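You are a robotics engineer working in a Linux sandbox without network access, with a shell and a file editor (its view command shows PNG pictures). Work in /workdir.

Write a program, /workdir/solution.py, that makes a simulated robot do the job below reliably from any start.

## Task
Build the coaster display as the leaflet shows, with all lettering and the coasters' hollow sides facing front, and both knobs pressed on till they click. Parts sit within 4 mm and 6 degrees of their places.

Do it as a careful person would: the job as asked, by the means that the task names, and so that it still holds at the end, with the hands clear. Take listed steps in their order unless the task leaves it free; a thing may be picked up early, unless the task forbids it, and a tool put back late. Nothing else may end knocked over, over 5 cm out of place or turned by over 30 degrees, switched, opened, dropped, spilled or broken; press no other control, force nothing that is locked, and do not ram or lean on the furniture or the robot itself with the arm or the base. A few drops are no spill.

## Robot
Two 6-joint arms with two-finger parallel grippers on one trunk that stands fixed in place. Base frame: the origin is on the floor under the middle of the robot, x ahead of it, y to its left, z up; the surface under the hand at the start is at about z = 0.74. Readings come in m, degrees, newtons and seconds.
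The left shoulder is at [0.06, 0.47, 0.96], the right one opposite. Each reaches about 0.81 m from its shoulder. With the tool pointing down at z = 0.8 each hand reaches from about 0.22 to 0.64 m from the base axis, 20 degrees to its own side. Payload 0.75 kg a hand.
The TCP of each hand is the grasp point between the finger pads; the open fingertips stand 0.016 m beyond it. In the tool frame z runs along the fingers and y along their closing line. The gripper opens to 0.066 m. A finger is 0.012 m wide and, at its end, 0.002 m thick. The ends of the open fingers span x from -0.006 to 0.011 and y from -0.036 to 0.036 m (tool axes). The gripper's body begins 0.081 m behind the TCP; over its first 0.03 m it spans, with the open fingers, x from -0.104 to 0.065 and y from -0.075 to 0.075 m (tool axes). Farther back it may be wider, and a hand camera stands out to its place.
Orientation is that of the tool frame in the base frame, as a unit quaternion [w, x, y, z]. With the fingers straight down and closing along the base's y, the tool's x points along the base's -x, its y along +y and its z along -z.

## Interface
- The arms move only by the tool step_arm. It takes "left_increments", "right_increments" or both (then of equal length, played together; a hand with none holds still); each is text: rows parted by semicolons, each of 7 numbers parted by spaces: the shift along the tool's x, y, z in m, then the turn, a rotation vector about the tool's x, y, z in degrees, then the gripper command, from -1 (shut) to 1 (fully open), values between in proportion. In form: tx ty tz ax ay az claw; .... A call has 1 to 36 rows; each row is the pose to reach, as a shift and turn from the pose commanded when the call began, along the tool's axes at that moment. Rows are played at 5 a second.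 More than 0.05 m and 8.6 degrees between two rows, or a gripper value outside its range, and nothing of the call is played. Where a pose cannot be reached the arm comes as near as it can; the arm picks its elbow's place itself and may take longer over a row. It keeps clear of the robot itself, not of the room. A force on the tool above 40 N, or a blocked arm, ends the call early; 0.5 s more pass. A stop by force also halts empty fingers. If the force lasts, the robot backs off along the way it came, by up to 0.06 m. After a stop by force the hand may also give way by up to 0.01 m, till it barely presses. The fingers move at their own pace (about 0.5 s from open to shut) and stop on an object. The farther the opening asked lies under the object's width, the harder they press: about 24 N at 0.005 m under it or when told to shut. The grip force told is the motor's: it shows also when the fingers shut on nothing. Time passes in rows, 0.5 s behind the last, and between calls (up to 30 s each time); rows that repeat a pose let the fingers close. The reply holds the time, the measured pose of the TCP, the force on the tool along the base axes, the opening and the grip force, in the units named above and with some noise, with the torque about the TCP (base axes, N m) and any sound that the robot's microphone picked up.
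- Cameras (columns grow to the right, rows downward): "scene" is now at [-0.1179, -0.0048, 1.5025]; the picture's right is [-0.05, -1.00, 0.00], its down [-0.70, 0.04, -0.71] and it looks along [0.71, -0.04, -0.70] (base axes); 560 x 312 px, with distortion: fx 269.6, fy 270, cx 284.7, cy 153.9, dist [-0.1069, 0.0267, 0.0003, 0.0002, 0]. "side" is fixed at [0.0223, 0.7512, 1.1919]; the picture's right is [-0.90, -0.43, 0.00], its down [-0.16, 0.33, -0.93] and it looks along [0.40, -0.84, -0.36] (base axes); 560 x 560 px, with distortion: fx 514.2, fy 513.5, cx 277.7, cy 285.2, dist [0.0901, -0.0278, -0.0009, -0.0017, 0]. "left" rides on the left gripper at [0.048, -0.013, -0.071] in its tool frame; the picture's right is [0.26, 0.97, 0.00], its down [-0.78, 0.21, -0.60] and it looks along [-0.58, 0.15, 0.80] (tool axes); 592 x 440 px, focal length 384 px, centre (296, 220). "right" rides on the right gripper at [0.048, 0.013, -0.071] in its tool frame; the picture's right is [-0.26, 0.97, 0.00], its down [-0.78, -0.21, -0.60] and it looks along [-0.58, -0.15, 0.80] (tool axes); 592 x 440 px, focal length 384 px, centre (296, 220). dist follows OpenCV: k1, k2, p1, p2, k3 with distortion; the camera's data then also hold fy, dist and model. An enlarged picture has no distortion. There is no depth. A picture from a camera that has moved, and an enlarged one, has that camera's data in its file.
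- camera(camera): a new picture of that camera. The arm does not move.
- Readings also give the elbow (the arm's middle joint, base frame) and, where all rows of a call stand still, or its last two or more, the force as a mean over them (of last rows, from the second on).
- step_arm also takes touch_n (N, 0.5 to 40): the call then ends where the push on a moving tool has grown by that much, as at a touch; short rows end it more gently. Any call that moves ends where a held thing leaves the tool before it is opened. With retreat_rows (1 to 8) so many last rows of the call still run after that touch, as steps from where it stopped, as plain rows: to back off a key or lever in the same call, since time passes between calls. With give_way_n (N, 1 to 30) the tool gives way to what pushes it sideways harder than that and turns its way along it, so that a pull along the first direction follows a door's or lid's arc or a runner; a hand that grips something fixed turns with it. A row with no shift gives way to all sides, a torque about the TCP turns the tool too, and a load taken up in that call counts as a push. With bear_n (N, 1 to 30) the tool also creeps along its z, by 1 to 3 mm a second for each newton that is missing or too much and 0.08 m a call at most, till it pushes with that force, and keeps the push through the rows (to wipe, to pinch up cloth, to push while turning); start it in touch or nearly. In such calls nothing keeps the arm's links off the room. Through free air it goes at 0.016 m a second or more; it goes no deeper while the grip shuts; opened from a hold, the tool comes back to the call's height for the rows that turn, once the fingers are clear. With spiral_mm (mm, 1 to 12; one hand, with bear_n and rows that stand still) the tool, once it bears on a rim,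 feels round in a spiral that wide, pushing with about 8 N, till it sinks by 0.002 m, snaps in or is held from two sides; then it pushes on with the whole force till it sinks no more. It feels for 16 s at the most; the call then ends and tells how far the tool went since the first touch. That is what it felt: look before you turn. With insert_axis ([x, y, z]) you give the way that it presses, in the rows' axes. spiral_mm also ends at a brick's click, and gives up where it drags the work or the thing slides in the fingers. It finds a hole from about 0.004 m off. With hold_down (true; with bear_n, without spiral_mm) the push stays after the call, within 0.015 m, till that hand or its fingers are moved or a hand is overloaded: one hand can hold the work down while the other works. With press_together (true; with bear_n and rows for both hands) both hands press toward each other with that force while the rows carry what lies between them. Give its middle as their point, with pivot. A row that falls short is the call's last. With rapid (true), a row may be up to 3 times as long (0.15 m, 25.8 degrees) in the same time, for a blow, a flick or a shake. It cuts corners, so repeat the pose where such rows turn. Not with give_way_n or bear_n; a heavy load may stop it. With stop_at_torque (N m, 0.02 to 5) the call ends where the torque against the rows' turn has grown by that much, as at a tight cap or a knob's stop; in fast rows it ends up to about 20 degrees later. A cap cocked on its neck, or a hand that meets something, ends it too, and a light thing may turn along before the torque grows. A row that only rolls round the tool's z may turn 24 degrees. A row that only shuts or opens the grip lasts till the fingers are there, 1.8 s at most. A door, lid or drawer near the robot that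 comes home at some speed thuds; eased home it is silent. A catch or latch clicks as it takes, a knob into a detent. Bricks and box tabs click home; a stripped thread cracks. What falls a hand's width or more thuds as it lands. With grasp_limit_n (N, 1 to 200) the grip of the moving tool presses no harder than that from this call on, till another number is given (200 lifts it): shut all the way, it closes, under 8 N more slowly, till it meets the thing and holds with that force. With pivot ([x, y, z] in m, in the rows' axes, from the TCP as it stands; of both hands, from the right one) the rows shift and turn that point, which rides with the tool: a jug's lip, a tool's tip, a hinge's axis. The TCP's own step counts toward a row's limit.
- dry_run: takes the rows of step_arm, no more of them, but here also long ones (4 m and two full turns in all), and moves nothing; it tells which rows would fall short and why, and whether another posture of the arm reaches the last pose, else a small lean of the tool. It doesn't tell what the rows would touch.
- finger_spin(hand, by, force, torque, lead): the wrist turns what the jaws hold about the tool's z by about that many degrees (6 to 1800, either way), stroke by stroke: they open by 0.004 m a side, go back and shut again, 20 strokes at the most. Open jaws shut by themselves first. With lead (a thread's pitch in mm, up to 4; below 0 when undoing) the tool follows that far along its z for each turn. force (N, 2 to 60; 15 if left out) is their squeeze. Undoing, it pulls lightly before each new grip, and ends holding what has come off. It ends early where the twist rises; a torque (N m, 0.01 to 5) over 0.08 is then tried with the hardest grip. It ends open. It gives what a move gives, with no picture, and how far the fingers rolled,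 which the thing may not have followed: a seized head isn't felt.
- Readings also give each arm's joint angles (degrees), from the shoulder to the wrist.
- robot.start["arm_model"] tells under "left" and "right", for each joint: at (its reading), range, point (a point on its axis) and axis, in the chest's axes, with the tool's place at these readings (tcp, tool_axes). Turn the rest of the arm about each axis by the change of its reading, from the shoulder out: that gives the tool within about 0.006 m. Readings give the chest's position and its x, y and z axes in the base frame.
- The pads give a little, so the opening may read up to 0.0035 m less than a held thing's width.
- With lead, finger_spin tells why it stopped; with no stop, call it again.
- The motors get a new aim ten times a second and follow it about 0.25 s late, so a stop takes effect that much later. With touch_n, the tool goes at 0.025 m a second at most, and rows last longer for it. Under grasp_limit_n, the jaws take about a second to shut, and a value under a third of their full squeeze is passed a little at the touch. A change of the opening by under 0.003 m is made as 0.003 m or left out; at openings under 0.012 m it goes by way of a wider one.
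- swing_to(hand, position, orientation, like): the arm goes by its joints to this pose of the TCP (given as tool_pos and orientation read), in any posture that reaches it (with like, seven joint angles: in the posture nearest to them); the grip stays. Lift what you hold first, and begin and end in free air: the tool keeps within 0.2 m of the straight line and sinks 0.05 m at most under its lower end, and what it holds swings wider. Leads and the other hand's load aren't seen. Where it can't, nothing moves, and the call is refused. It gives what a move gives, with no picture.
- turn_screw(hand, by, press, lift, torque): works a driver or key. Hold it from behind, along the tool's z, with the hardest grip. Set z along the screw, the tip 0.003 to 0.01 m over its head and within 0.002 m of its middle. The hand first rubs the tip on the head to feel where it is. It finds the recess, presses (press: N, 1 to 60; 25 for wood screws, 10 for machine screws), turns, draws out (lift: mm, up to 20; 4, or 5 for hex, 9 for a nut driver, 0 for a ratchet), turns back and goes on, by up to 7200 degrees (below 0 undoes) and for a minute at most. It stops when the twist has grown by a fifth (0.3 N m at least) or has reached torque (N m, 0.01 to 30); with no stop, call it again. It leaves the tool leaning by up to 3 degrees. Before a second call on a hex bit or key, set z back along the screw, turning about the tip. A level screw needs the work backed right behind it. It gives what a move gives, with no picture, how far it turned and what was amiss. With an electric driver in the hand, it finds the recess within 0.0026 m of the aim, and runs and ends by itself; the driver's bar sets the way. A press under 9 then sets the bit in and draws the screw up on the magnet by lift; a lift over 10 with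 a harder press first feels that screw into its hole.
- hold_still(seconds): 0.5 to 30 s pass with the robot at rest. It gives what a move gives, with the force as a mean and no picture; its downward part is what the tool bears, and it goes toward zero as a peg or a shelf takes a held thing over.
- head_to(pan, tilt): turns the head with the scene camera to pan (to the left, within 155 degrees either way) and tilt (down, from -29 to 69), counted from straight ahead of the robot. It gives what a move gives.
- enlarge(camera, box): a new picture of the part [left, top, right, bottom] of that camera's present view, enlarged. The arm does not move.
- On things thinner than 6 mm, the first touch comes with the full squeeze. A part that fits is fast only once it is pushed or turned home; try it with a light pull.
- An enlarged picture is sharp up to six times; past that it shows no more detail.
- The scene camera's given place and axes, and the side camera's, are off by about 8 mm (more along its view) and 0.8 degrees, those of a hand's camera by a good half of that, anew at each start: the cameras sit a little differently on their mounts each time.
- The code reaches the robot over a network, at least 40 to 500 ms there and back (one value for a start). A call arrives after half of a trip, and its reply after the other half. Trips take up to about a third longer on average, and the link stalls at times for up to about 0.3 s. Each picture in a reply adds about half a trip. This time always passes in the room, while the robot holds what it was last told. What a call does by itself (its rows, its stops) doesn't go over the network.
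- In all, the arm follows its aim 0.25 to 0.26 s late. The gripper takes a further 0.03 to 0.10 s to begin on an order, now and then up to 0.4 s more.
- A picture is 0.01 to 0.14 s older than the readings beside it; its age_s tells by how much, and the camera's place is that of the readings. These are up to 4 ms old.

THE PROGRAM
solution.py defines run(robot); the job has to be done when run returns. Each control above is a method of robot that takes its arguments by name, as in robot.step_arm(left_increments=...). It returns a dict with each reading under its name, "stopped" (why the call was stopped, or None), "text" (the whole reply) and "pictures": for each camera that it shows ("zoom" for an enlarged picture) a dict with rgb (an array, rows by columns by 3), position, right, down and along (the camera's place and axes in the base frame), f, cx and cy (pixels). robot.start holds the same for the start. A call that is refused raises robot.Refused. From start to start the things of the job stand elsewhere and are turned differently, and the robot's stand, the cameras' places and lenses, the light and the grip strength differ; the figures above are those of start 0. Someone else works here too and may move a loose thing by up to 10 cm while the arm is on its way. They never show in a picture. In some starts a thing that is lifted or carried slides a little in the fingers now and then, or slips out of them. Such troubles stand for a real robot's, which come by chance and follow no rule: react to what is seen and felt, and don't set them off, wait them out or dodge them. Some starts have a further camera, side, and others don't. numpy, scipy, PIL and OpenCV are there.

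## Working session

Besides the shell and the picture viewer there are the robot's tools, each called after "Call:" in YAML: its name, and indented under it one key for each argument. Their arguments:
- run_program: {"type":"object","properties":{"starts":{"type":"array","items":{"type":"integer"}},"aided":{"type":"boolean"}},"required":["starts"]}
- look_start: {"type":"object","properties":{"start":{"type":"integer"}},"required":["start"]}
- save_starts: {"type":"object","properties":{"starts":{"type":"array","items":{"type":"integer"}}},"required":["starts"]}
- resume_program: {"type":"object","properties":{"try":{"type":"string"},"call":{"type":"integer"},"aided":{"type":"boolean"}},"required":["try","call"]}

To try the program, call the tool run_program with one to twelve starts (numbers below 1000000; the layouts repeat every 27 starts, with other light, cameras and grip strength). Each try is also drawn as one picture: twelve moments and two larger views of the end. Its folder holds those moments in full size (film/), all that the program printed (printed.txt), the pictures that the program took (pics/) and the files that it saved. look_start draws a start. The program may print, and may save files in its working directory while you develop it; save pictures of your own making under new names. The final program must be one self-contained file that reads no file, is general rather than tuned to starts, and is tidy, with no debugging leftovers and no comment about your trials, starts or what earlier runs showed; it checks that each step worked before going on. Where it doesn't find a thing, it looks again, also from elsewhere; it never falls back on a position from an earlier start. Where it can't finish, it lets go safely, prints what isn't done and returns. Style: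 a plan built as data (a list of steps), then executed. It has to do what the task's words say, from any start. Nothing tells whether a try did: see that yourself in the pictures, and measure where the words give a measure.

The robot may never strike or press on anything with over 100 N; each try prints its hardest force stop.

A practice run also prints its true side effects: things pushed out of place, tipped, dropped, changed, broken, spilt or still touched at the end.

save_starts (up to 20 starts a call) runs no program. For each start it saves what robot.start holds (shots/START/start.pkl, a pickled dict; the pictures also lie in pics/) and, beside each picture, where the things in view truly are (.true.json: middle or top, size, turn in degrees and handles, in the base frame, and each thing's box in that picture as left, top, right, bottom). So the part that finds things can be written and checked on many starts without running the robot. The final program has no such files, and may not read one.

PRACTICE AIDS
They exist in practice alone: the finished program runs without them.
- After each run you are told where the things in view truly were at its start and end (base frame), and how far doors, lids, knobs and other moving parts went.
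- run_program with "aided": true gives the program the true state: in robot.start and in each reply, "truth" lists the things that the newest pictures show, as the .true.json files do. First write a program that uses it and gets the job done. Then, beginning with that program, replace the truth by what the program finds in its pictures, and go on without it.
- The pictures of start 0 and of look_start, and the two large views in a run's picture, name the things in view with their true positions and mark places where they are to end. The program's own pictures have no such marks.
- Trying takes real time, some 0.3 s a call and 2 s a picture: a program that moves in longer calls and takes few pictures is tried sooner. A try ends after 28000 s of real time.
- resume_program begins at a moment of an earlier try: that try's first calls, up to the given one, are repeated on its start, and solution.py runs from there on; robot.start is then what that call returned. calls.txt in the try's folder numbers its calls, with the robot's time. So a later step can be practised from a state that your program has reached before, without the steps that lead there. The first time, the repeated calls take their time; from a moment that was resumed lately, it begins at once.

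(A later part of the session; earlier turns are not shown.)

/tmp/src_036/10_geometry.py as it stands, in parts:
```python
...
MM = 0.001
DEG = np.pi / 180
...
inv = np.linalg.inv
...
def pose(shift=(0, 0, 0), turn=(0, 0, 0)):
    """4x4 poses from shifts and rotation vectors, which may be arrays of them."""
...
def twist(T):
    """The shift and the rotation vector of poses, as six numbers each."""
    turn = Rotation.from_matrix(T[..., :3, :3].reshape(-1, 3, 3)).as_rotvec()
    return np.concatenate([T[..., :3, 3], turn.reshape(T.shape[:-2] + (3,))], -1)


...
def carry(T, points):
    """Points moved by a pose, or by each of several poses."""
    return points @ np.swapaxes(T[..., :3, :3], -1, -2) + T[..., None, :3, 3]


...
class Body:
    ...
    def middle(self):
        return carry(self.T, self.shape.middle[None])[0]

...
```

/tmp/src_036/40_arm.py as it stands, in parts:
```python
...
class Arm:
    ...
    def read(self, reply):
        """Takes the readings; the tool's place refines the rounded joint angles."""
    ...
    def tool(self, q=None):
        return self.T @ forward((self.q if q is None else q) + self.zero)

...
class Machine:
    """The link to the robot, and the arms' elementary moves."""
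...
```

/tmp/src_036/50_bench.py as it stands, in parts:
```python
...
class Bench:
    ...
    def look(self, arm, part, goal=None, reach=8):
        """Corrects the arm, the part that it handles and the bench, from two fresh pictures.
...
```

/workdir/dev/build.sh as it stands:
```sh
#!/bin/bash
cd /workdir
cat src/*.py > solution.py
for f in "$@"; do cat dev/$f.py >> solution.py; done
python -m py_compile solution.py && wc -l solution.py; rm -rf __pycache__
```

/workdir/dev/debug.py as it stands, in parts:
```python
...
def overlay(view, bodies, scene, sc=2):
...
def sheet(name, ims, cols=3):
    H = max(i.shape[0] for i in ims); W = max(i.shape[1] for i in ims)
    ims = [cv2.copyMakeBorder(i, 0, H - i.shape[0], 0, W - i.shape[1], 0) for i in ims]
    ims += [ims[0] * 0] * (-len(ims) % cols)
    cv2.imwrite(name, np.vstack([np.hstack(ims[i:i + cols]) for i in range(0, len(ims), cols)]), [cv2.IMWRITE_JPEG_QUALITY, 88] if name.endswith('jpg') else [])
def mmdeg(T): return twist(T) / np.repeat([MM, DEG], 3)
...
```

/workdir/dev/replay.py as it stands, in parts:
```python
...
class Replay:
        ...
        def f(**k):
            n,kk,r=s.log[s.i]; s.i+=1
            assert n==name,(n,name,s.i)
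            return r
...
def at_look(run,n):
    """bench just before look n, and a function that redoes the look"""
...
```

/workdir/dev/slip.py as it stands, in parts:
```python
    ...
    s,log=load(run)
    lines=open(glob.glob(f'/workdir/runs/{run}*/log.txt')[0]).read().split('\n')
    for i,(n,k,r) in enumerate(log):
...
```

View /workdir/dev/a.png

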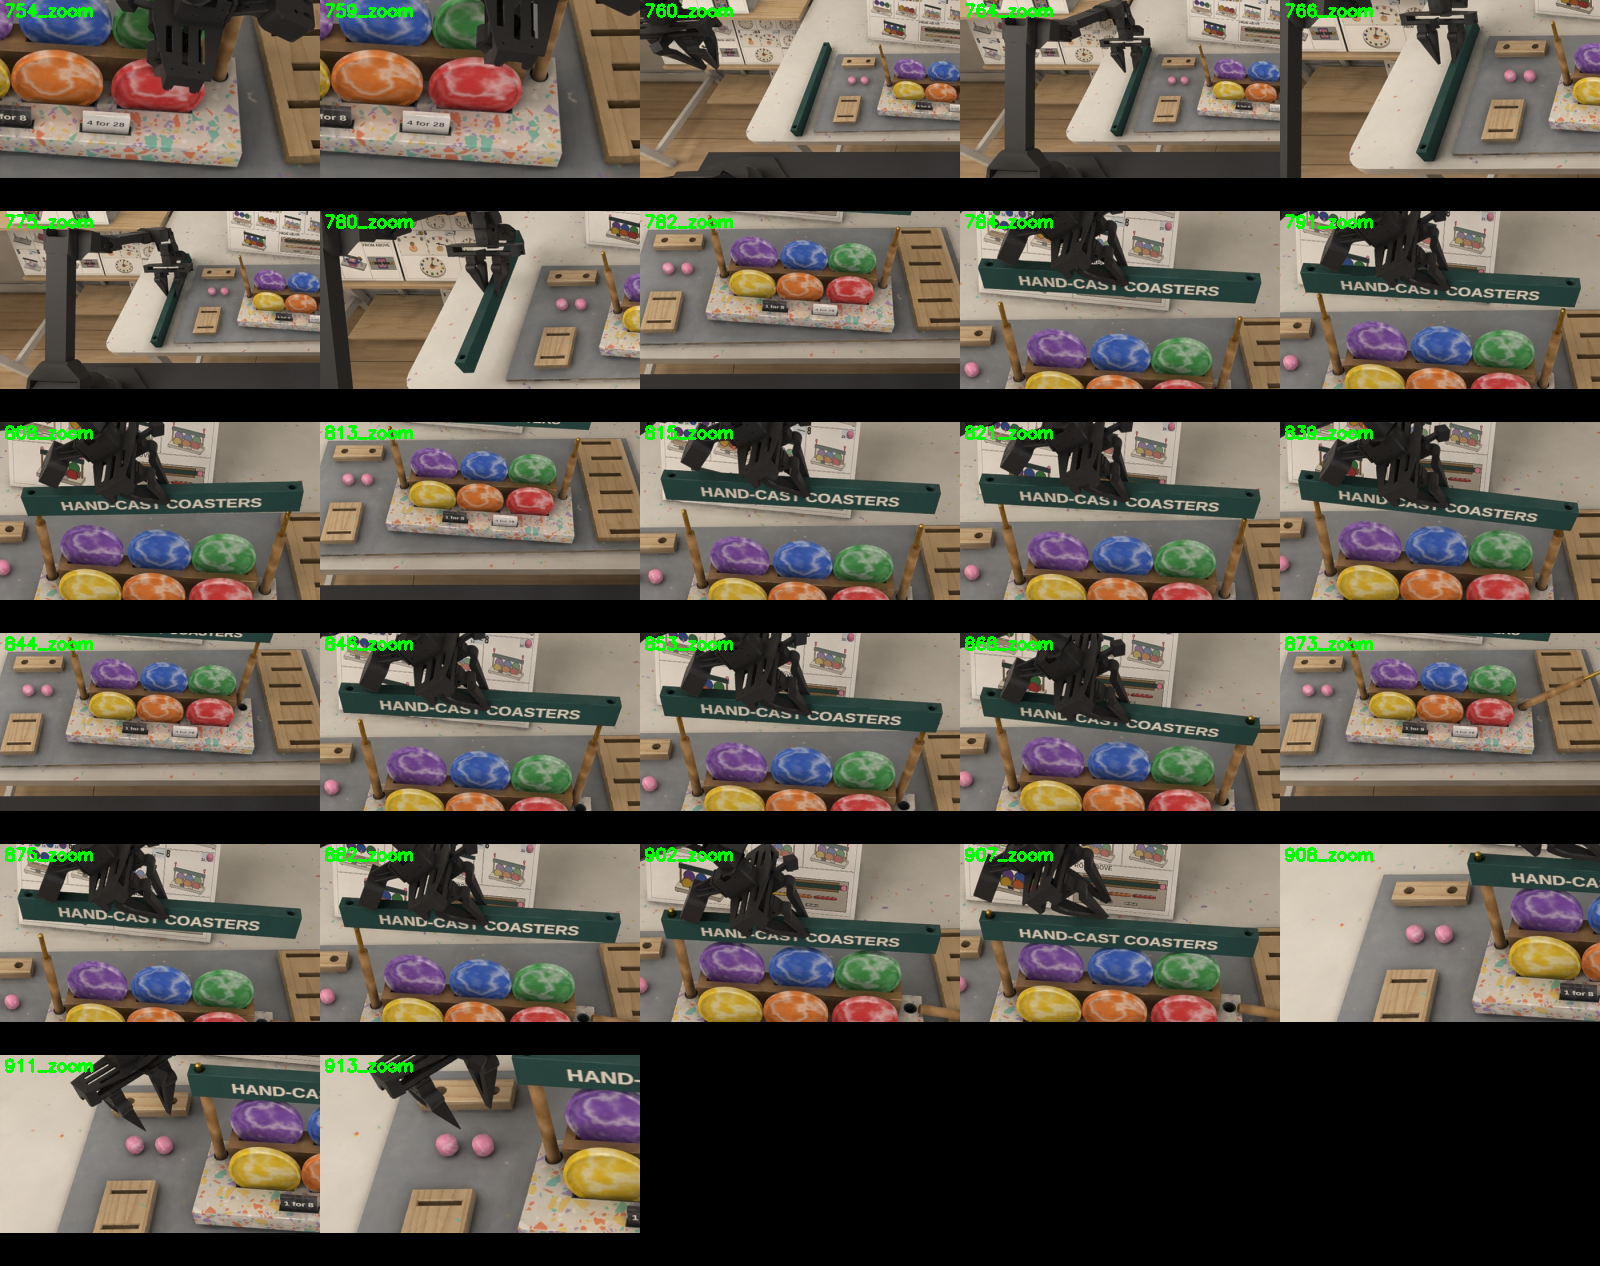

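```bash
cd /workdir; for d in runs/033_*; do echo $d; sed -n '/> put sign on plinth/,/> take knob/p' $d/log.txt | grep -v take | cut -c1-110 | tr -s ' '; done 2>/dev/null | head -70; cat >> dev/debug.py <<'E'
_hooks = hooks
def hooks(R):
    _hooks(R)
    old_creep, old_push = Machine.creep, Machine.push
    def tell(tag, arm, T):
        if arm.held and arm.held.name == 'sign':
            e = twist(arm.tool() @ arm.in_hand @ inv(T @ arm.in_hand)); off = (arm.tool() @ arm.in_hand - T @ arm.in_hand)[:3, 3]
            print('     ', tag, len(R.log), 'z %.1f' % ((arm.tool() @ arm.in_hand)[2, 3] / MM), 'off', off / MM, 'rot', e[3:] / DEG, 'F', arm.force)
    def creep(self, arm, T, *a): old_creep(self, arm, T, *a); tell('creep', arm, T)
    def push(self, arm, T, *a): old_push(self, arm, T, *a); tell('push', arm, T)
    Machine.creep, Machine.push = creep, push
E
dev/build.sh debug t3
```

```text
runs/033_start163
 > put sign on plinth t=1224 call 722
 look 82 sign 0.89 part [-0.55 1.46 -1.64 -1.4 0.84 -1.4 ] arm [0.49 0.58 0.62]
 look 83 sign 0.83 part [ 0.25 0.31 -0.55 -0.25 -0.01 -0.23] arm [ 0.45 -0.32 0.05]
 look 84 sign 0.91 part [ 0.72 -2.98 -0.46 -3.28 -0.65 1.4 ] arm [ 0.26 -0.53 -0.21]
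 look 85 sign 0.91 part [ 1.28 -1.63 1.47 -0.97 -0.3 -0. ] arm [ 1.07 -0.23 1.47]
 look 86 sign 0.90 part [ 0.24 0.26 0. 0.04 -0.02 0.09] arm [0.31 1.04 0.44]
 look 87 sign 0.89 part [-0.86 1.55 0.57 -0.72 1.24 -1. ] arm [ 0.05 1.08 -0.29]
 > let_go sign off [-1.89 1.2 0.8 ] t=1316 call 774
 look 88 sign 0.97 part [0.21 0.63 0.02 0.01 0. 0.09] arm [ 0.04 -0.51 -1.65]
runs/033_start168
 > put sign on plinth t=1279 call 768
 look 88 sign 0.91 part [ 0.83 -1.01 -0.18 -0.08 -0.13 0.14] arm [ 0.9 -0.74 0.12]
 look 89 sign 0.91 part [-0.22 -0.28 -0.16 0.02 0.04 -0.12] arm [-0.12 -0.16 0.15]
 look 90 sign 0.86 part [-0.15 -0.42 0.29 0.38 0.27 -0.17] arm [ 0.17 -0.77 0.88]
 > let_go sign off [ 1.31 -2.22 -0.27] t=1319 call 793
 look 91 sign 0.77 part [ 0.55 -0.36 0. 0. -0. 0.03] arm [-0.69 -0.71 0.44]
runs/033_start171
 > put sign on plinth t=1391 call 834
 look 94 sign 0.95 part [ 0.16 0.37 -0.93 -0.33 -0.65 -0.01] arm [-0.33 0.18 -0.98]
 look 95 sign 0.95 part [-0.18 0.23 0.4 -0.08 -0.31 -0.07] arm [-0.38 -0.12 -0.11]
 look 96 sign 0.92 part [-0.26 0.64 0.19 1.35 0.35 0.1 ] arm [-0.12 0.26 0.04]
 > let_go sign off [ 2.46 -3.68 0.42] t=1437 call 863
 look 97 sign 0.98 part [-0.12 -0.22 0.01 0. -0. 0.13] arm [-0.08 0.64 -0.15]
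runs/033_start174
 > put sign on plinth t=1335 call 724
 look 82 sign 0.99 part [ 1.34 2.27 0.85 -0.06 0.41 -0.16] arm [1.47 1.16 0.07]
 look 83 sign 0.98 part [ 1.25 -0.3 -0.07 -0.35 -0.27 0. ] arm [ 1.13 -0.4 0.02]
 look 84 sign 0.93 part [ 1.34 -0.79 -0.2 -2.05 -0.66 0.29] arm [0.94 0.2 0.35]
 > let_go sign off [2.19 3.43 0.8 ] t=1385 call 753
 look 85 sign 0.96 part [ 0.9 -0.19 -0.01 -0. -0. -0.04] arm [-0.14 0.6 -0.72]
runs/033_start176
 > put sign on plinth t=1163 call 726
 look 82 sign 0.94 part [ 0.15 -0.63 -0.38 -0.2 0.08 -0.09] arm [0.01 0.36 0.87]
 look 83 sign 0.94 part [-0.42 -0.77 0.25 -0.07 0.01 -0.05] arm [0.45 0.82 0.42]
 look 84 sign 0.89 part [-0.36 0.06 -0.02 1.52 -0.64 -0.1 ] arm [ 0.76 0.95 -0. ]
 > let_go sign off [1.81 2.62 0.54] t=1206 call 755
 look 85 sign 0.97 part [-1.41 -0.1 0.01 0. -0.01 -0.2 ] arm [ 0.56 0.73 -0.43]
 > hunt knob 1 t=1212 call 761
runs/033_start181
 > put sign on plinth t=1218 call 742
 look 82 sign 0.96 part [-0.33 0.81 -0.43 -0.09 1.27 -0.12] arm [ 1.4 -0.45 2.6 ]
 look 83 sign 0.97 part [-0.08 -0.39 0.05 0.23 0.42 0.22] arm [ 0.37 -0.76 0.23]
 look 84 sign 0.95 part [ 0.94 1.16 -0.36 1.76 -0.02 -0.06] arm [ 0.73 1.49 -0.62]
 > let_go sign off [ 1.25 -2.93 -0.18] t=1262 call 770
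 look 85 sign 0.96 part [ 0.71 -0.07 0. 0. -0. 0.08] arm [-1.5 -0.71 -1.7 ]
runs/033_start185
 > put sign on plinth t=1188 call 737
 look 82 sign 0.86 part [ 2.38 -0.69 -2.48 0.58 -2.95 -0.25] arm [ 0. -0.37 0. ]
 look 83 sign 0.87 part [ 0.01 -0.8 -0.07 0.04 0.05 0.1 ] arm [ 0.09 -0.23 0.09]
 look 84 sign 0.84 part [-0.22 -1.29 0.69 -1.4 0.29 0.21] arm [ 0.04 -0.87 0.3 ]
 > let_go sign off [3.06 3.61 0.75] t=1231 call 765
 look 85 sign 0.94 part [ 0.61 -0.19 -0. -0. -0.01 0.03] arm [ 0.88 -0.82 0.37]
runs/033_start188
 > put sign on plinth t=1188 call 768
 look 88 sign 0.93 part [-0.5 -1.8 -0.91 0.42 -0.65 -0.81] arm [0.64 1.24 1.21]
 look 89 sign 0.99 part [ 0.58 -0.19 0.7 -0.61 -1.4 0.71] arm [0.71 0.57 1.21]
 look 90 sign 0.94 part [-1.23 0.52 -0.07 1.19 1.53 0.13] arm [0.1 0.42 0.64]
 > let_go sign off [1.23 2.23 2.12] t=1233 call 797
 look 91 sign 0.98 part [-0.3 0.27 0.02 0. 0. 0.06] arm [ 0.38 0.31 -0.75]
2406 solution.py
```

Call:
run_program:
  starts: [1002]
  aided: true

```text
start 1002: the program ran to its end; ended at 1480 s after 999 calls; force stops 0; side effects: none; picture: runs/037_start1002/film.png
truly, at the start (base frame, m): terrazzo display plinth middle [0.546, 0.003, 0.777], turned -89.0 degrees; slotted oak riser middle [0.421, 0.001, 0.771], turned -89.0 degrees; purple display coaster middle [0.44, -0.319, 0.8], turned -89.0 degrees; blue display coaster middle [0.601, -0.3, 0.8], turned -89.0 degrees; green display coaster middle [0.332, -0.321, 0.8], turned -89.0 degrees; yellow display coaster middle [0.493, -0.302, 0.8], turned -89.0 degrees; orange display coaster middle [0.385, -0.304, 0.8], turned -89.0 degrees; red display coaster middle [0.548, -0.317, 0.8], turned -89.0 degrees; sign post middle [0.57, 0.344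, 0.852], turned -89.0 degrees; sign post middle [0.571, 0.274, 0.852], turned -89.0 degrees; header sign middle [0.341, -0.001, 0.769], turned -89.0 degrees; black price tile middle [0.39, 0.305, 0.774], turned -89.0 degrees; white price tile middle [0.33, 0.304, 0.774], turned -89.0 degrees; post knob middle [0.481, 0.317, 0.762], turned 106.0 degrees; post knob middle [0.481, 0.272, 0.762], turned -89.0 degrees; coaster display work board middle [0.461, 0.002, 0.753], turned -89.0 degrees
truly, at the end (base frame, m): terrazzo display plinth middle [0.387, -0.005, 0.777], turned -90.0 degrees; slotted oak riser middle [0.424, -0.005, 0.813], turned -90.0 degrees; purple display coaster middle [0.425, 0.099, 0.868], turned -90.0 degrees; blue display coaster middle [0.425, -0.007, 0.868], turned -90.0 degrees; green display coaster middle [0.425, -0.108, 0.868], turned -90.0 degrees; yellow display coaster middle [0.376, 0.099, 0.823], turned -90.0 degrees; orange display coaster middle [0.376, -0.002, 0.823], turned -90.0 degrees; red display coaster middle [0.375, -0.108, 0.823], turned -90.0 degrees; sign post middle [0.425, 0.175, 0.871], turned 96.0 degrees; sign post middle [0.424, -0.185, 0.871], turned -166.0 degrees; header sign middle [0.425, -0.005, 0.943], turned -90.0 degrees; black price tile middle [0.34, 0.048, 0.8], turned -90.0 degrees; white price tile middle [0.34, -0.058, 0.8], turned -90.0 degrees; post knob middle [0.425, 0.175, 0.977], turned -6.0 degrees; post knob middle [0.424, -0.185, 0.977], turned 64.0 degrees
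BUILT
```

```bash
cd /workdir; cp /tmp/solution_036.py solution.py; sed -n '/> put sign on plinth/,/> take knob/p' runs/037_start1002/log.txt | cut -c1-130 | tr -s ' '; cat dev/looks.py; cat dev/entry.py | head -40
```

```text
 > put sign on plinth t=1092 call 741
 look 82 sign 0.86 part [ 0.31 0.88 -1.82 -1.24 0.06 -1.32] arm [ 1.01 -0.1 -1.01]
 creep 747 z 986.2 off [ 0.51 0.5 -1.62] rot [ 0.22 -0.04 -0.27] F [ 1.1 -0.2 0.3]
 creep 748 z 982.4 off [ 0.35 0.36 -2.41] rot [ 0.2 0.11 -0.18] F [ 0.9 -1.1 -0.4]
 look 83 sign 0.86 part [ 0.98 0.18 -0.32 -0.5 0.17 -0.46] arm [1.22 0.12 0.9 ]
 creep 751 z 977.5 off [-0.06 1.52 -4.29] rot [0.39 0.33 0.03] F [-3.3 3.6 -1.4]
 creep 752 z 976.6 off [ 1.51 0.86 -2.16] rot [ 0.23 -0.25 -0.17] F [ 1. 0.2 -0.7]
 creep 753 z 976.1 off [ 1.38 -0.48 0.3 ] rot [-0.01 -0.29 0.02] F [ 1.6 -2.2 1.2]
 creep 754 z 974.9 off [ 1.37 -0.73 2.13] rot [-0.12 -0.14 0.15] F [ 0.8 -1.7 1.2]
 creep 755 z 973.5 off [ 1.35 -1.38 3.73] rot [-0.24 -0.22 0.12] F [ 0.9 -1.3 0.7]
 creep 756 z 972.9 off [ 1.75 -2.49 6.13] rot [-0.64 -0.45 -0.2 ] F [ 2.9 -3.4 5.1]
 push 757 z 972.9 off [-1.41 -3.37 6.06] rot [-0.84 -0.23 -0.23] F [-2.4 1.7 2.8]
 creep 758 z 972.8 off [ 1.53 -2.76 8.98] rot [-0.99 -0.6 0.04] F [-0.6 0.6 3.6]
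 creep 759 z 972.8 off [ 1.57 -2.87 11.99] rot [-1.06 -0.7 -0.16] F [ 0.6 -0.7 6. ]
 push 760 z 972.6 off [-0.27 -5.36 11.77] rot [-1.43 -0.87 -0.21] F [ 0.7 -0.8 6.6]
 push 761 z 972.4 off [ 4.21 -1.21 11.57] rot [-1.31 -0.65 0.47] F [-2. 1.3 5.4]
 push 762 z 972.7 off [-0. -5.5 11.86] rot [-1.49 -0.82 0. ] F [ 0.4 -0.7 7.2]
 push 763 z 972.3 off [ 3.31 -1.89 11.48] rot [-1.45 -0.63 0.31] F [-2.8 2.8 6.2]
 look 84 sign 0.91 part [ 0.65 -0.47 -0.19 -0.23 0.01 0.3 ] arm [0.79 0.02 0.2 ]
 look 85 sign 0.92 part [ 1.2 0.14 2.51 -0.52 0.13 -0.11] arm [ 1.27 -0.13 2.57]
 creep 774 z 985.1 off [-1.39 0.79 -2.66] rot [ 0.57 0.33 -0.32] F [-3.7 3.9 -3.1]
 creep 775 z 983.9 off [ 0.79 -0.41 -0.87] rot [ 0.23 -0.22 -0.29] F [ 1.6 -2.9 0.4]
 creep 776 z 980.9 off [ 0.93 -0.65 -0.89] rot [ 0.21 -0.23 -0.07] F [ 1.2 -1.7 0.1]
 look 86 sign 0.90 part [ 1.28 -0.12 -0.6 -0.01 0.05 0.04] arm [ 1.21 0.42 -1.04]
 creep 779 z 977.1 off [ 0.89 -0.64 -1.61] rot [ 0.24 -0.08 -0.31] F [ 1.9 -3.1 0.2]
 creep 780 z 974.2 off [ 0.81 -0.15 -1.5 ] rot [ 0.37 -0.01 -0.26] F [ 3.3 -2.8 0.2]
 creep 781 z 967.9 off [-0.17 -0.12 -4.83] rot [ 0.33 0.31 -0.1 ] F [ 3.6 -2.9 0.2]
 creep 782 z 967.3 off [ 0.2 -0.4 -2.47] rot [ 0.24 0.11 -0.15] F [ 3.1 -3. 0.7]
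 creep 783 z 965.2 off [ 0.36 -0.28 -1.56] rot [ 0.23 0.11 -0.15] F [ 2.3 -2.4 0.8]
 creep 784 z 961.9 off [ 0.38 -0.42 -1.86] rot [ 0.2 -0.03 -0.23] F [ 2.6 -2.8 1.2]
 creep 785 z 958.7 off [-0.06 -2.25 1.94] rot [-0.58 -0.01 0.03] F [ 4.1 -4.5 5.4]
 creep 786 z 957.6 off [ 0.86 -3.71 7.89] rot [-1.06 -0.57 -0.22] F [ 1.9 -3.6 5.8]
 push 787 z 957.3 off [ 0.64 -3.21 7.59] rot [-1.03 -0.55 -0.18] F [ 1.9 -2.9 6.1]
 push 788 z 957.1 off [-0.05 -2.58 7.39] rot [-0.97 -0.42 -0.09] F [ 0.2 -0.7 4.4]
 creep 789 z 957.2 off [ 0.91 -3.53 14.5 ] rot [-1.08 -1.34 -0.66] F [ 4.2 -3.4 14. ]
 push 790 z 956.7 off [ 0.19 -2.91 14. ] rot [-0.97 -1.43 -0.74] F [ 1.7 -4. 12.8]
 push 791 z 956.6 off [ 0.41 -2.88 13.83] rot [-0.98 -1.33 -0.82] F [ 0.2 -1.5 13.9]
 push 792 z 956.2 off [-0.68 -3.82 13.47] rot [-0.89 -1.52 -0.73] F [ 1.4 -3.5 12.1]
 look 87 sign 0.90 part [ 0.47 1.4 1.06 3.72 -0.06 -0.14] arm [ 0.54 -0.19 0.61]
 look 88 sign 0.95 part [ 2.05 -0.31 1.24 1.02 -0.26 1.87] arm [ 1.45 -0.28 0.34]
 creep 803 z 988.5 off [-2.35 1.47 0.8 ] rot [ 0.22 0.14 -0.55] F [-1.1 1.2 -4.4]
 creep 804 z 988.8 off [-1.88 1.31 4.19] rot [ 0.16 0.06 -0.51] F [-1.1 1.2 -2.2]
 creep 805 z 985.9 off [ 0.43 -0.46 4.2 ] rot [-0.4 -0.56 -0.3 ] F [ 4.5 -2.7 -0.3]
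 creep 806 z 982.2 off [ 0.34 -0.05 3.5 ] rot [-0.34 -0.39 0.01] F [ 1.8 -1.8 -1. ]
 look 89 sign 0.89 part [-0.32 0.62 0.24 -1.53 0.83 -1.71] arm [ 0.5 -0.01 0.66]
 creep 809 z 978.8 off [-2.47 1.25 3.2 ] rot [ 0.06 0.17 -0.15] F [-2.6 3.6 -1.9]
 creep 810 z 979.9 off [ 0.49 -0.21 7.25] rot [-0.43 -0.68 -0.13] F [ 2. -1.7 -0.8]
 creep 811 z 975.5 off [1.06 0.33 5.92] rot [-0.35 -0.83 -0. ] F [ 1.1 -0.8 -1.6]
 creep 812 z 973.9 off [ 0.56 -1.14 7.27] rot [-0.72 -0.76 -0.06] F [-0.3 -1.4 -0.5]
 creep 813 z 973.2 off [-0.22 -0.99 9.59] rot [-0.79 -0.68 -0.31] F [ 0.3 -1.1 -0.4]
 creep 814 z 969.7 off [-0.04 -0.74 9.1 ] rot [-0.76 -0.54 -0.02] F [ 0.9 -0.9 1. ]
 creep 815 z 967.8 off [ 0.43 -0.67 10.18] rot [-0.75 -0.77 -0.06] F [ 1.1 -1.5 3.8]
 creep 816 z 968.2 off [ 1.88 -1.66 13.6 ] rot [-1.01 -1.48 -0.4 ] F [ 2.7 -3.4 8.7]
 push 817 z 967.6 off [-1.71 -2.7 12.98] rot [-0.82 -1.28 -0.81] F [ 0. -0.5 6.2]
 push 818 z 967.5 off [ 3.11 0.8 12.92] rot [-0.84 -1.45 -0.37] F [ 0.8 -0.9 9. ]
 push 819 z 967.7 off [-1.86 -1.45 13.11] rot [-0.87 -1.07 -0.65] F [-2.7 2.7 2.7]
 creep 820 z 968.0 off [ 0.39 -1.58 16.4 ] rot [-0.99 -1.47 -0.43] F [-0.9 -0.1 8.2]
 push 821 z 967.8 off [ 3.73 -0.04 16.21] rot [-0.98 -1.97 -0.31] F [ 2.9 -3.2 10.6]
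 push 822 z 967.5 off [-0.93 -2.12 15.9 ] rot [-0.89 -1.78 -0.89] F [-1.4 1.4 8.3]
 look 90 sign 0.91 part [ 1.72 -0.49 -0.51 1.91 -1.07 1.31] arm [ 0.85 -0.46 -0.23]
 look 91 sign 0.96 part [ 1.2 -1.34 1.39 0.05 -0.08 0.38] arm [ 1.01 -0.66 0.3 ]
 creep 833 z 984.9 off [-0.86 -0.63 -2.68] rot [-0.04 -0.02 -0.26] F [ 1.6 -2.5 0.5]
 creep 834 z 982.8 off [-0.06 -0.87 -1.8 ] rot [-0.09 -0.07 0.02] F [ 1.6 -0.9 1.2]
 look 92 sign 0.89 part [ 1.06 -0.18 -0.48 0.08 0.32 0.13] arm [ 1.21 -0.2 -0.54]
 creep 837 z 977.5 off [ 0.46 0.04 -4.12] rot [ 0.23 0.01 -0.15] F [ 3.1 -2.9 0. ]
 creep 838 z 975.3 off [ 0.27 0.61 -3.32] rot [ 0.35 0.13 -0.03] F [ 0.1 -0.6 -0.3]
 creep 839 z 974.9 off [-0.53 -0.58 -0.74] rot [-0.12 0.08 -0.5 ] F [ 2.4 -1.7 0.5]
 creep 840 z 972.3 off [-0.05 -0.6 -0.37] rot [-0.04 0.11 -0.12] F [-1. 0.1 -1. ]
 creep 841 z 969.6 off [-0.09 -0.29 -0.05] rot [-0.06 -0.1 -0.39] F [ 2.2 -1.8 1.2]
 creep 842 z 966.8 off [-0.36 -0.28 0.14] rot [-0.03 -0.11 -0.43] F [ 2. -1.2 0.7]
 creep 843 z 966.6 off [-0.04 -0.52 2.95] rot [-0.12 -0.14 -0.42] F [ 0.4 -0.2 -0.6]
 creep 844 z 961.9 off [-0.37 -0.14 1.28] rot [-0.12 -0.09 -0.38] F [ 0.6 -2.5 0.3]
 creep 845 z 956.8 off [-0.74 -0.59 3.11] rot [-0.33 -0.19 -0.39] F [-0.1 -0.4 0.3]
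 creep 846 z 950.6 off [ 0.41 -1.06 3.9 ] rot [-0.27 -0.22 -0.35] F [ 0. -1.4 0.3]
 creep 847 z 942.6 off [-0.12 -0.64 2.94] rot [-0.16 -0.29 -0.54] F [ 0.7 -1.1 -0.1]
 creep 848 z 934.3 off [-0.35 -0.95 1.67] rot [-0.22 -0.23 -0.51] F [-0.5 1.4 0. ]
 creep 849 z 927.0 off [-0.33 -0.84 1.31] rot [-0.24 -0.22 -0.56] F [-1.6 1.3 -1.6]
 creep 850 z 925.2 off [-0.12 -0.75 2.5 ] rot [-0.15 -0.16 -0.49] F [-0.6 0.2 -0.2]
 creep 851 z 923.0 off [-0.07 -1.17 3.3 ] rot [-0.24 -0.04 -0.22] F [ 0.9 -0.6 3. ]
 creep 852 z 923.5 off [ 1.5 -1.7 6.85] rot [-0.48 -0.49 -0.26] F [ 2.1 -2.5 9.1]
 look 93 sign 0.80 part [-0.28 0.56 0.08 -0.97 0.54 -0.96] arm [-0.06 1.15 -1.12]
 > let_go sign off [2.7 0.9 0.95] t=1275 call 854
 look 94 sign 0.77 part [ 0.38 0.24 0.02 0. -0. -0. ] arm [-0.42 -1.31 0.85]
 > take knob 1 left 5.4 t=1280 call 860
import sys,glob,pickle,cv2,numpy as np
# usage: looks.py run i j k ...
L=pickle.load(open(glob.glob(f'/workdir/runs/{sys.argv[1]}*/looks.pkl')[0],'rb'))
ims=[cv2.imdecode(L[int(i)],1) for i in sys.argv[2:]]
W=max(i.shape[1] for i in ims); ims=[cv2.copyMakeBorder(i,0,0,0,W-i.shape[1],0) for i in ims]
c=2 if len(ims)>3 else 1
ims+=[ims[0]*0]*(-len(ims)%c)
cv2.imwrite('/workdir/dev/a.png',np.vstack([np.hstack(ims[i:i+c]) for i in range(0,len(ims),c)]))
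import glob,re,sys,numpy as np
kind=sys.argv[1]; lo=float(sys.argv[2]); rows=[]
for f in sorted(glob.glob('/workdir/runs/0[23]*/log.txt')):
    if int(f.split('/')[3][:3])<int(sys.argv[3]): continue
    name=None; cur=None
    for l in open(f):
        if not l.startswith(' '): name=l.strip(); continue
        if not name or kind not in name: continue
        m=re.match(r'\s+(entry|-?\d+|wiggle|seen) \[([^\]]*)\]',l)
        if not m: continue
        v=np.array(m[2].split(),float)
        if m[1]=='entry': cur=[(m[1],v)]
        elif cur is not None:
            cur.append((m[1],v))
            if m[1]=='seen':
                w=[x for t,x in cur if t=='wiggle' and x[2]>lo]
                near=min((x for t,x in cur if t not in('wiggle','seen')),key=lambda x:abs(x[2]-lo-7))
                rows.append((f.split('/')[3],name.split()[0],name.split()[-3][0],near,len(w),v[2])); cur=None
print(len(rows),'stalled',sum(r[4]>0 for r in rows),'failed',sum(r[5]>lo for r in rows))
for x in range(-5,6):
    s=[r for r in rows if round(r[3][0])==x]
    if s: print(x,len(s),'wiggled',sum(r[4]>0 for r in s),'failed',sum(r[5]>lo for r in s))
if len(sys.argv)>4:
    for r in rows:
        if r[4]: print(*r[:3],r[3].round(1),*r[4:])
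```

```bash
cd /workdir; python dev/looks.py 037_start1002 82 83 84 86 87 89 90 92; cat dev/replay.py; cat dev/terr.py
```

```text
import pickle,sys,glob
exec(''.join(open(f).read() for f in sorted(glob.glob('/workdir/src/*.py')))+open('/workdir/dev/debug.py').read())
def load(run):
    f=open(glob.glob(f'/workdir/runs/{run}*/rec.pkl')[0],'rb'); first=pickle.load(f); log=[]
    if isinstance(first,tuple): return first
    while True:
        try: log.append(pickle.load(f))
        except Exception: return first,log
class Replay:
    class Refused(Exception): pass
    is_replay=True
    def __init__(s,run): s.start,s.log=load(run); s.i=0
    def __getattr__(s,name):
        def f(**k):
            n,kk,r=s.log[s.i]; s.i+=1
            assert n==name,(n,name,s.i)
            return r
        return f
def joint_history(run):
    """yields (side, aims of the call, q read after)"""
    start,log=load(run); arms={s:Arm(s,start) for s in SIDES}
    for n,k,r in log:
        if 'left_tool_pos' in r:
            for a in arms.values(): a.read(r)
        if n=='swing_to':
            a=arms[k['hand']]; a.aim=np.delete(k['like'],2)*DEG*a.signs
        if n=='step_arm':
            for s,a in arms.items():
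                if s+'_increments' in k:
                    rows=np.array([[float(v) for v in x.split()] for x in k[s+'_increments'].split(';')])
                    aims=inverse(forward(a.aim)@untwist(rows[:,:6]*np.repeat([1,DEG],3))); old=a.aim; a.aim=aims[-1]
                    yield s,old,aims,a.q.copy(),r
def bench_of(run):
    R=Replay(run);b=Bench(Machine(R));restore(b,pickle.load(open(glob.glob(f'/workdir/runs/{run}*/state.pkl')[0],'rb')));return b

_cache={}
def at_look(run,n):
    """bench just before look n, and a function that redoes the look"""
    if run not in _cache: _cache[run]=(Replay(run),pickle.load(open(glob.glob(f'/workdir/runs/{run}*/states.pkl')[0],'rb')))
    R,S=_cache[run]; st,i,side,name,a,k=S[n]
    R.i=i; b=Bench(Machine(R)); restore(b,pickle.loads(st))
    b.lens=[r for nm,kk,r in R.log[:i] if nm=='camera' and kk['camera']=='scene'][-1]['pictures']['scene']
    arm=[x for x in b.arms if x.side==side][0]
    return b,arm,b[name],a,k
exec(open('/workdir/dev/replay.py').read())
# usage: terr.py run n1 n2 ... : model error of the part and plinth against the truth, before and after each look
run=sys.argv[1]
for n in sys.argv[2:]:
    b,arm,part,a,k=at_look(run,int(n)); R=b.machine.robot
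    b.scene(); tr=R.log[R.i+1][2].get('truth') or R.log[R.i][2].get('truth')
    e0=truth_error(b,tr,[part.name,'plinth'])
    r=b.look(arm,part,*a,**k)
    print(n,'%.2f'%r,e0,'->',truth_error(b,tr,[part.name,'plinth']), 'q',arm.q/DEG, 'inhand',mmdeg(arm.in_hand@arm.hold) if arm.held else '')
```

View /workdir/dev/a.png

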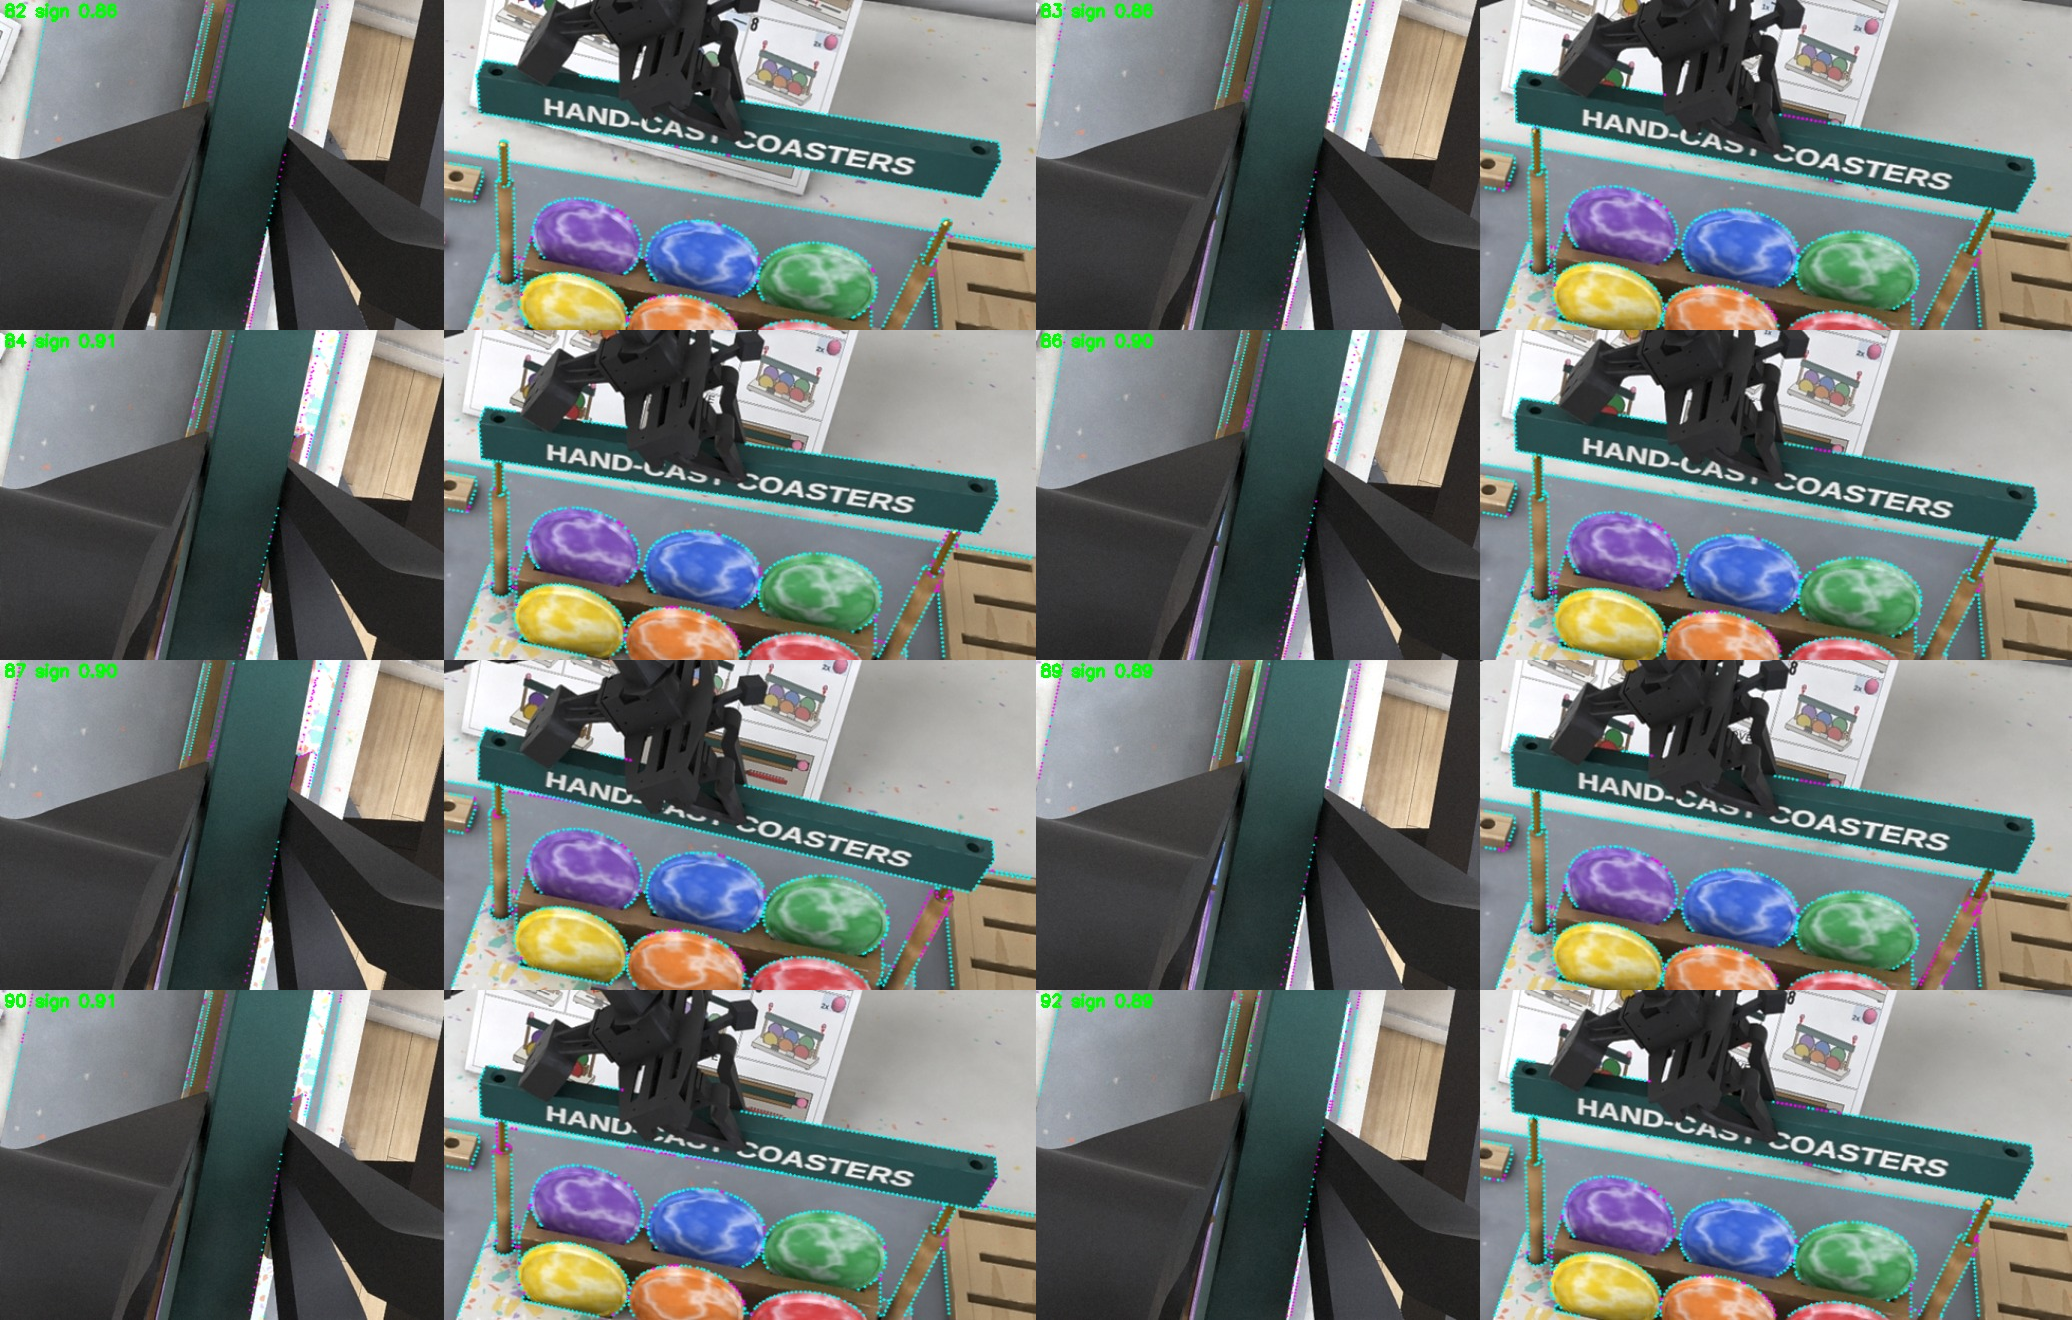

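```bash
cd /workdir; cat > dev/signerr.py <<'E'
exec(open('/workdir/dev/replay.py').read())
import re
def truth_of(tr,key): return [t for t in tr if key in t['name']]
for run in sys.argv[1:]:
    L=open(glob.glob(f'/workdir/runs/{run}*/log.txt')[0]).read()
    seg=L[L.rindex('> put sign on plinth'):]; seg=seg[:seg.index('> let_go')]
    print(run)
    for n in map(int,re.findall(r'look (\d+) sign',seg)):
        b,arm,part,a,k=at_look(run,n); R=b.machine.robot; i=R.i
        r=b.look(arm,part,*a,**k); tr=R.log[i+1][2].get('truth')
        p,s=truth_of(tr,'plinth'),truth_of(tr,'header'); posts=truth_of(tr,'sign post')
        if not p or not s: print(n,'no truth'); continue
        p,s=p[0],s[0]
        P=pose(p['centre'],Z*np.radians(p['yaw']+90))
        rel=carry(inv(P),np.array([s['centre']]))[0]/MM
        mine=carry(inv(b['plinth'].T),part.middle[None])[0]/MM+[0,0,9]
        rot=mmdeg(inv(b['plinth'].T)@part.T)[3:]
        print(' ',n,'true',rel-[38,0,0],'yaw %.1f tilt %.1f'%((s['yaw']-p['yaw']+180)%360-180,s['tilt']),'| mine',mine-[38,0,0],rot,'| posts',[ (carry(inv(P),np.array([t['centre']]))[0][:2]/MM).round(1).tolist()+[t['tilt']] for t in posts])
    if run==sys.argv[1]: print(s)
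E
python dev/signerr.py 037_start1002 033_start163 033_start185 033_start188
```

```text
037_start1002
  82 true [ -0.   3. 252.] yaw 0.0 tilt 1.0 | mine [  1.85   4.66 246.35] [-1.42 -0.69 -1.16] | posts [[38.0, 180.0, 0], [37.0, -180.0, 0]]
  83 true [ -0.  -1. 226.] yaw 1.0 tilt 1.0 | mine [  1.37   0.65 220.31] [-0.31  0.28 -0.66] | posts [[38.0, 180.0, 0], [37.0, -180.0, 0]]
  84 true [  2.  -4. 216.] yaw 2.0 tilt 1.0 | mine [  3.74  -1.67 210.31] [-1.69 -0.61  0.63] | posts [[39.0, 180.0, 0], [38.0, -181.0, 1]]
  85 true [ -2.   2. 240.] yaw 2.0 tilt 2.0 | mine [ -0.91   4.47 234.92] [-0.03  0.26  0.19] | posts [[38.0, 180.0, 0], [36.0, -180.0, 0]]
  86 true [ -2.  -1. 224.] yaw 2.0 tilt 2.0 | mine [  0.11   1.07 218.53] [ 0.2  -0.18 -0.04] | posts [[38.0, 180.0, 0], [36.0, -180.0, 0]]
  87 true [ -5.  -4. 201.] yaw 1.0 tilt 5.0 | mine [ -3.01  -1.48 195.55] [ 2.81 -1.6  -0.79] | posts [[39.0, 180.0, 1], [36.0, -181.0, 1]]
  88 true [ -4.   0. 243.] yaw 2.0 tilt 2.0 | mine [ -2.03   0.16 236.62] [ 1.56 -0.67  1.79] | posts [[38.0, 180.0, 0], [38.0, -181.0, 2]]
  89 true [ -4.   1. 226.] yaw 0.0 tilt 0.0 | mine [ -1.93   3.16 220.76] [-1.87  0.44 -1.71] | posts [[38.0, 180.0, 0], [35.0, -178.0, 1]]
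  90 true [ -4.  -2. 211.] yaw 1.0 tilt 3.0 | mine [ -2.3   -0.79 205.48] [ 0.98 -2.85  0.5 ] | posts [[40.0, 180.0, 1], [37.0, -180.0, 0]]
  91 true [ -3.   3. 247.] yaw 0.0 tilt 1.0 | mine [ -1.34   3.52 241.58] [ 0.73 -0.91 -0.15] | posts [[38.0, 180.0, 0], [37.0, -180.0, 0]]
  92 true [  1.   1. 226.] yaw 0.0 tilt 0.0 | mine [  2.96   1.04 220.68] [-0.    0.25  0.14] | posts [[38.0, 180.0, 0], [37.0, -180.0, 0]]
  93 true [  2.   0. 167.] yaw 0.0 tilt 1.0 | mine [  2.73   1.4  161.94] [-1.45  0.05 -1.24] | posts [[40.0, 180.0, 1], [37.0, -180.0, 0]]
{'name': 'header sign', 'centre': [0.427, -0.005, 0.944], 'size': [0.388, 0.02, 0.04], 'yaw': -90.0, 'tilt': 1, 'foot_top_z': [0.923, 0.965]}
033_start163
  82 true [  0.12   2.67 250.  ] yaw 1.0 tilt 1.0 | mine [  1.64   4.28 245.05] [-1.65  0.43 -1.06] | posts [[35.3, 179.9, 0], [38.8, -179.5, 0]]
  83 true [  1.01  -0.36 224.  ] yaw 2.0 tilt 2.0 | mine [  2.37   1.04 219.16] [-0.02 -0.13 -0.17] | posts [[35.3, 179.9, 0], [38.8, -179.5, 0]]
  84 true [  0.98  -1.36 202.  ] yaw 2.0 tilt 5.0 | mine [  2.12  -1.05 197.24] [-4.52 -1.23  1.77] | posts [[34.3, 178.9, 1], [38.7, -181.5, 1]]
  85 true [ -0.81   4.71 247.  ] yaw 0.0 tilt 1.0 | mine [  0.55   4.66 241.65] [-0.48 -0.39 -0.14] | posts [[35.3, 179.9, 0], [38.8, -179.5, 0]]
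  86 true [ -2.92   1.78 225.  ] yaw 0.0 tilt 0.0 | mine [ -1.38   2.15 219.82] [ 0.23  0.1  -0.12] | posts [[35.3, 179.9, 0], [38.8, -179.5, 0]]
  87 true [ -1.95   0.74 166.  ] yaw 0.0 tilt 0.0 | mine [ -1.46   1.73 161.79] [-1.24  1.04 -1.17] | posts [[35.3, 179.9, 0], [37.7, -180.4, 0]]
033_start185
  82 true [  0.62  -5.43 239.  ] yaw 0.0 tilt 3.0 | mine [  1.24  -5.93 234.6 ] [ 0.25 -2.82  0.17] | posts [[36.5, 180.7, 0], [37.3, -179.9, 0]]
  83 true [  1.46   0.51 226.  ] yaw 0.0 tilt 0.0 | mine [  2.08   0.16 221.5 ] [ 0.2  -0.41  0.21] | posts [[36.5, 180.7, 0], [37.3, -179.9, 0]]
  84 true [  2.86   3.35 166.  ] yaw 0.0 tilt 0.0 | mine [  3.3    3.16 161.75] [ 0.08 -0.59 -0.14] | posts [[38.8, 182.4, 2], [38.7, -177.1, 1]]
033_start188
  88 true [ -2.89   1.16 243.  ] yaw 0.0 tilt 1.0 | mine [ -1.14   1.19 238.06] [ 0.73 -0.74 -0.69] | posts [[37.6, -180.2, 0], [35.5, 180.4, 0]]
  89 true [ -0.95   0.06 221.  ] yaw 1.0 tilt 2.0 | mine [  0.61   0.87 217.21] [-0.54 -1.39  0.54] | posts [[37.6, -180.2, 0], [35.5, 180.4, 0]]
  90 true [ -2.1   -2.88 168.  ] yaw 0.0 tilt 2.0 | mine [ -0.47  -1.96 163.11] [-0.57  2.49  0.13] | posts [[37.6, -181.2, 1], [35.4, 178.4, 1]]
```

```bash
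cd /workdir; cat > dev/handfit.py <<'E'
exec(open('/workdir/dev/replay.py').read())
ims=[]
for spec in sys.argv[1:]:
    run,n=spec.split(':')
    b,arm,part,a,k=at_look(run,int(n)); old=fit; calls=[]
    def fit(views,bodies,scene,frees,reach=8):
        first=not calls; calls.append(1)
        if first: ims.append(overlay(views[0],b.things.values(),scene,1.5)); print('before',mmdeg(arm.in_hand@arm.hold))
        r=old(views,bodies,scene,frees,reach)
        if first: ims.append(overlay(views[0],b.things.values(),scene,1.5))
        print('  fit',[ (f.moved/np.repeat([MM,DEG],3)).round(1).tolist() for f in frees]); return r
    b.look(arm,part,*a,**k); fit=old; print('after',mmdeg(arm.in_hand@arm.hold), 'hold',mmdeg(arm.hold))
sheet('/workdir/dev/a.png',ims,2)
E
python dev/handfit.py 037_start1002:81 037_start1002:82
```

```text
before [ 0.77  0.   -4.07  0.   -0.36  0.  ]
  fit [[-0.2, -0.2, -0.1, -0.0, -0.0, -0.1], [-0.1, -0.1, 0.0, 0.0, -0.0, 0.0], [-0.2, -0.0, 0.0, 0.0, 0.0, 0.0], [0.3, -0.8, 0.5, 0.0, 0.4, -0.1]]
after [ 1.74 -0.3  -3.99 -0.37 -0.4  -0.16] hold [   0.      0.     34.    107.28 -107.28   33.83]
before [ 1.74  0.   -3.99  0.   -0.4   0.  ]
  fit [[-0.3, -0.7, -0.1, -0.1, -0.0, -0.1], [0.4, 0.0, -0.0, -0.0, 0.0, 0.1], [-0.7, 0.2, 0.0, -0.0, 0.0, -0.2], [-0.5, 1.7, -0.7, -1.4, 0.3, -1.4]]
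  fit [[-0.3, 0.8, 0.2, -0.6, -0.1, -0.6]]
  fit [[0.2, 0.3, 14.0, -0.7, -0.7, -0.7]]
  fit [[-0.1, 0.5, 7.3, -0.6, -0.5, -0.6]]
  fit [[-0.6, 0.8, -6.6, -0.5, 0.1, -0.5]]
after [-0.12  0.36 -4.33 -1.04  0.93  1.03] hold [   0.      0.     34.    107.28 -107.28   33.83]
```

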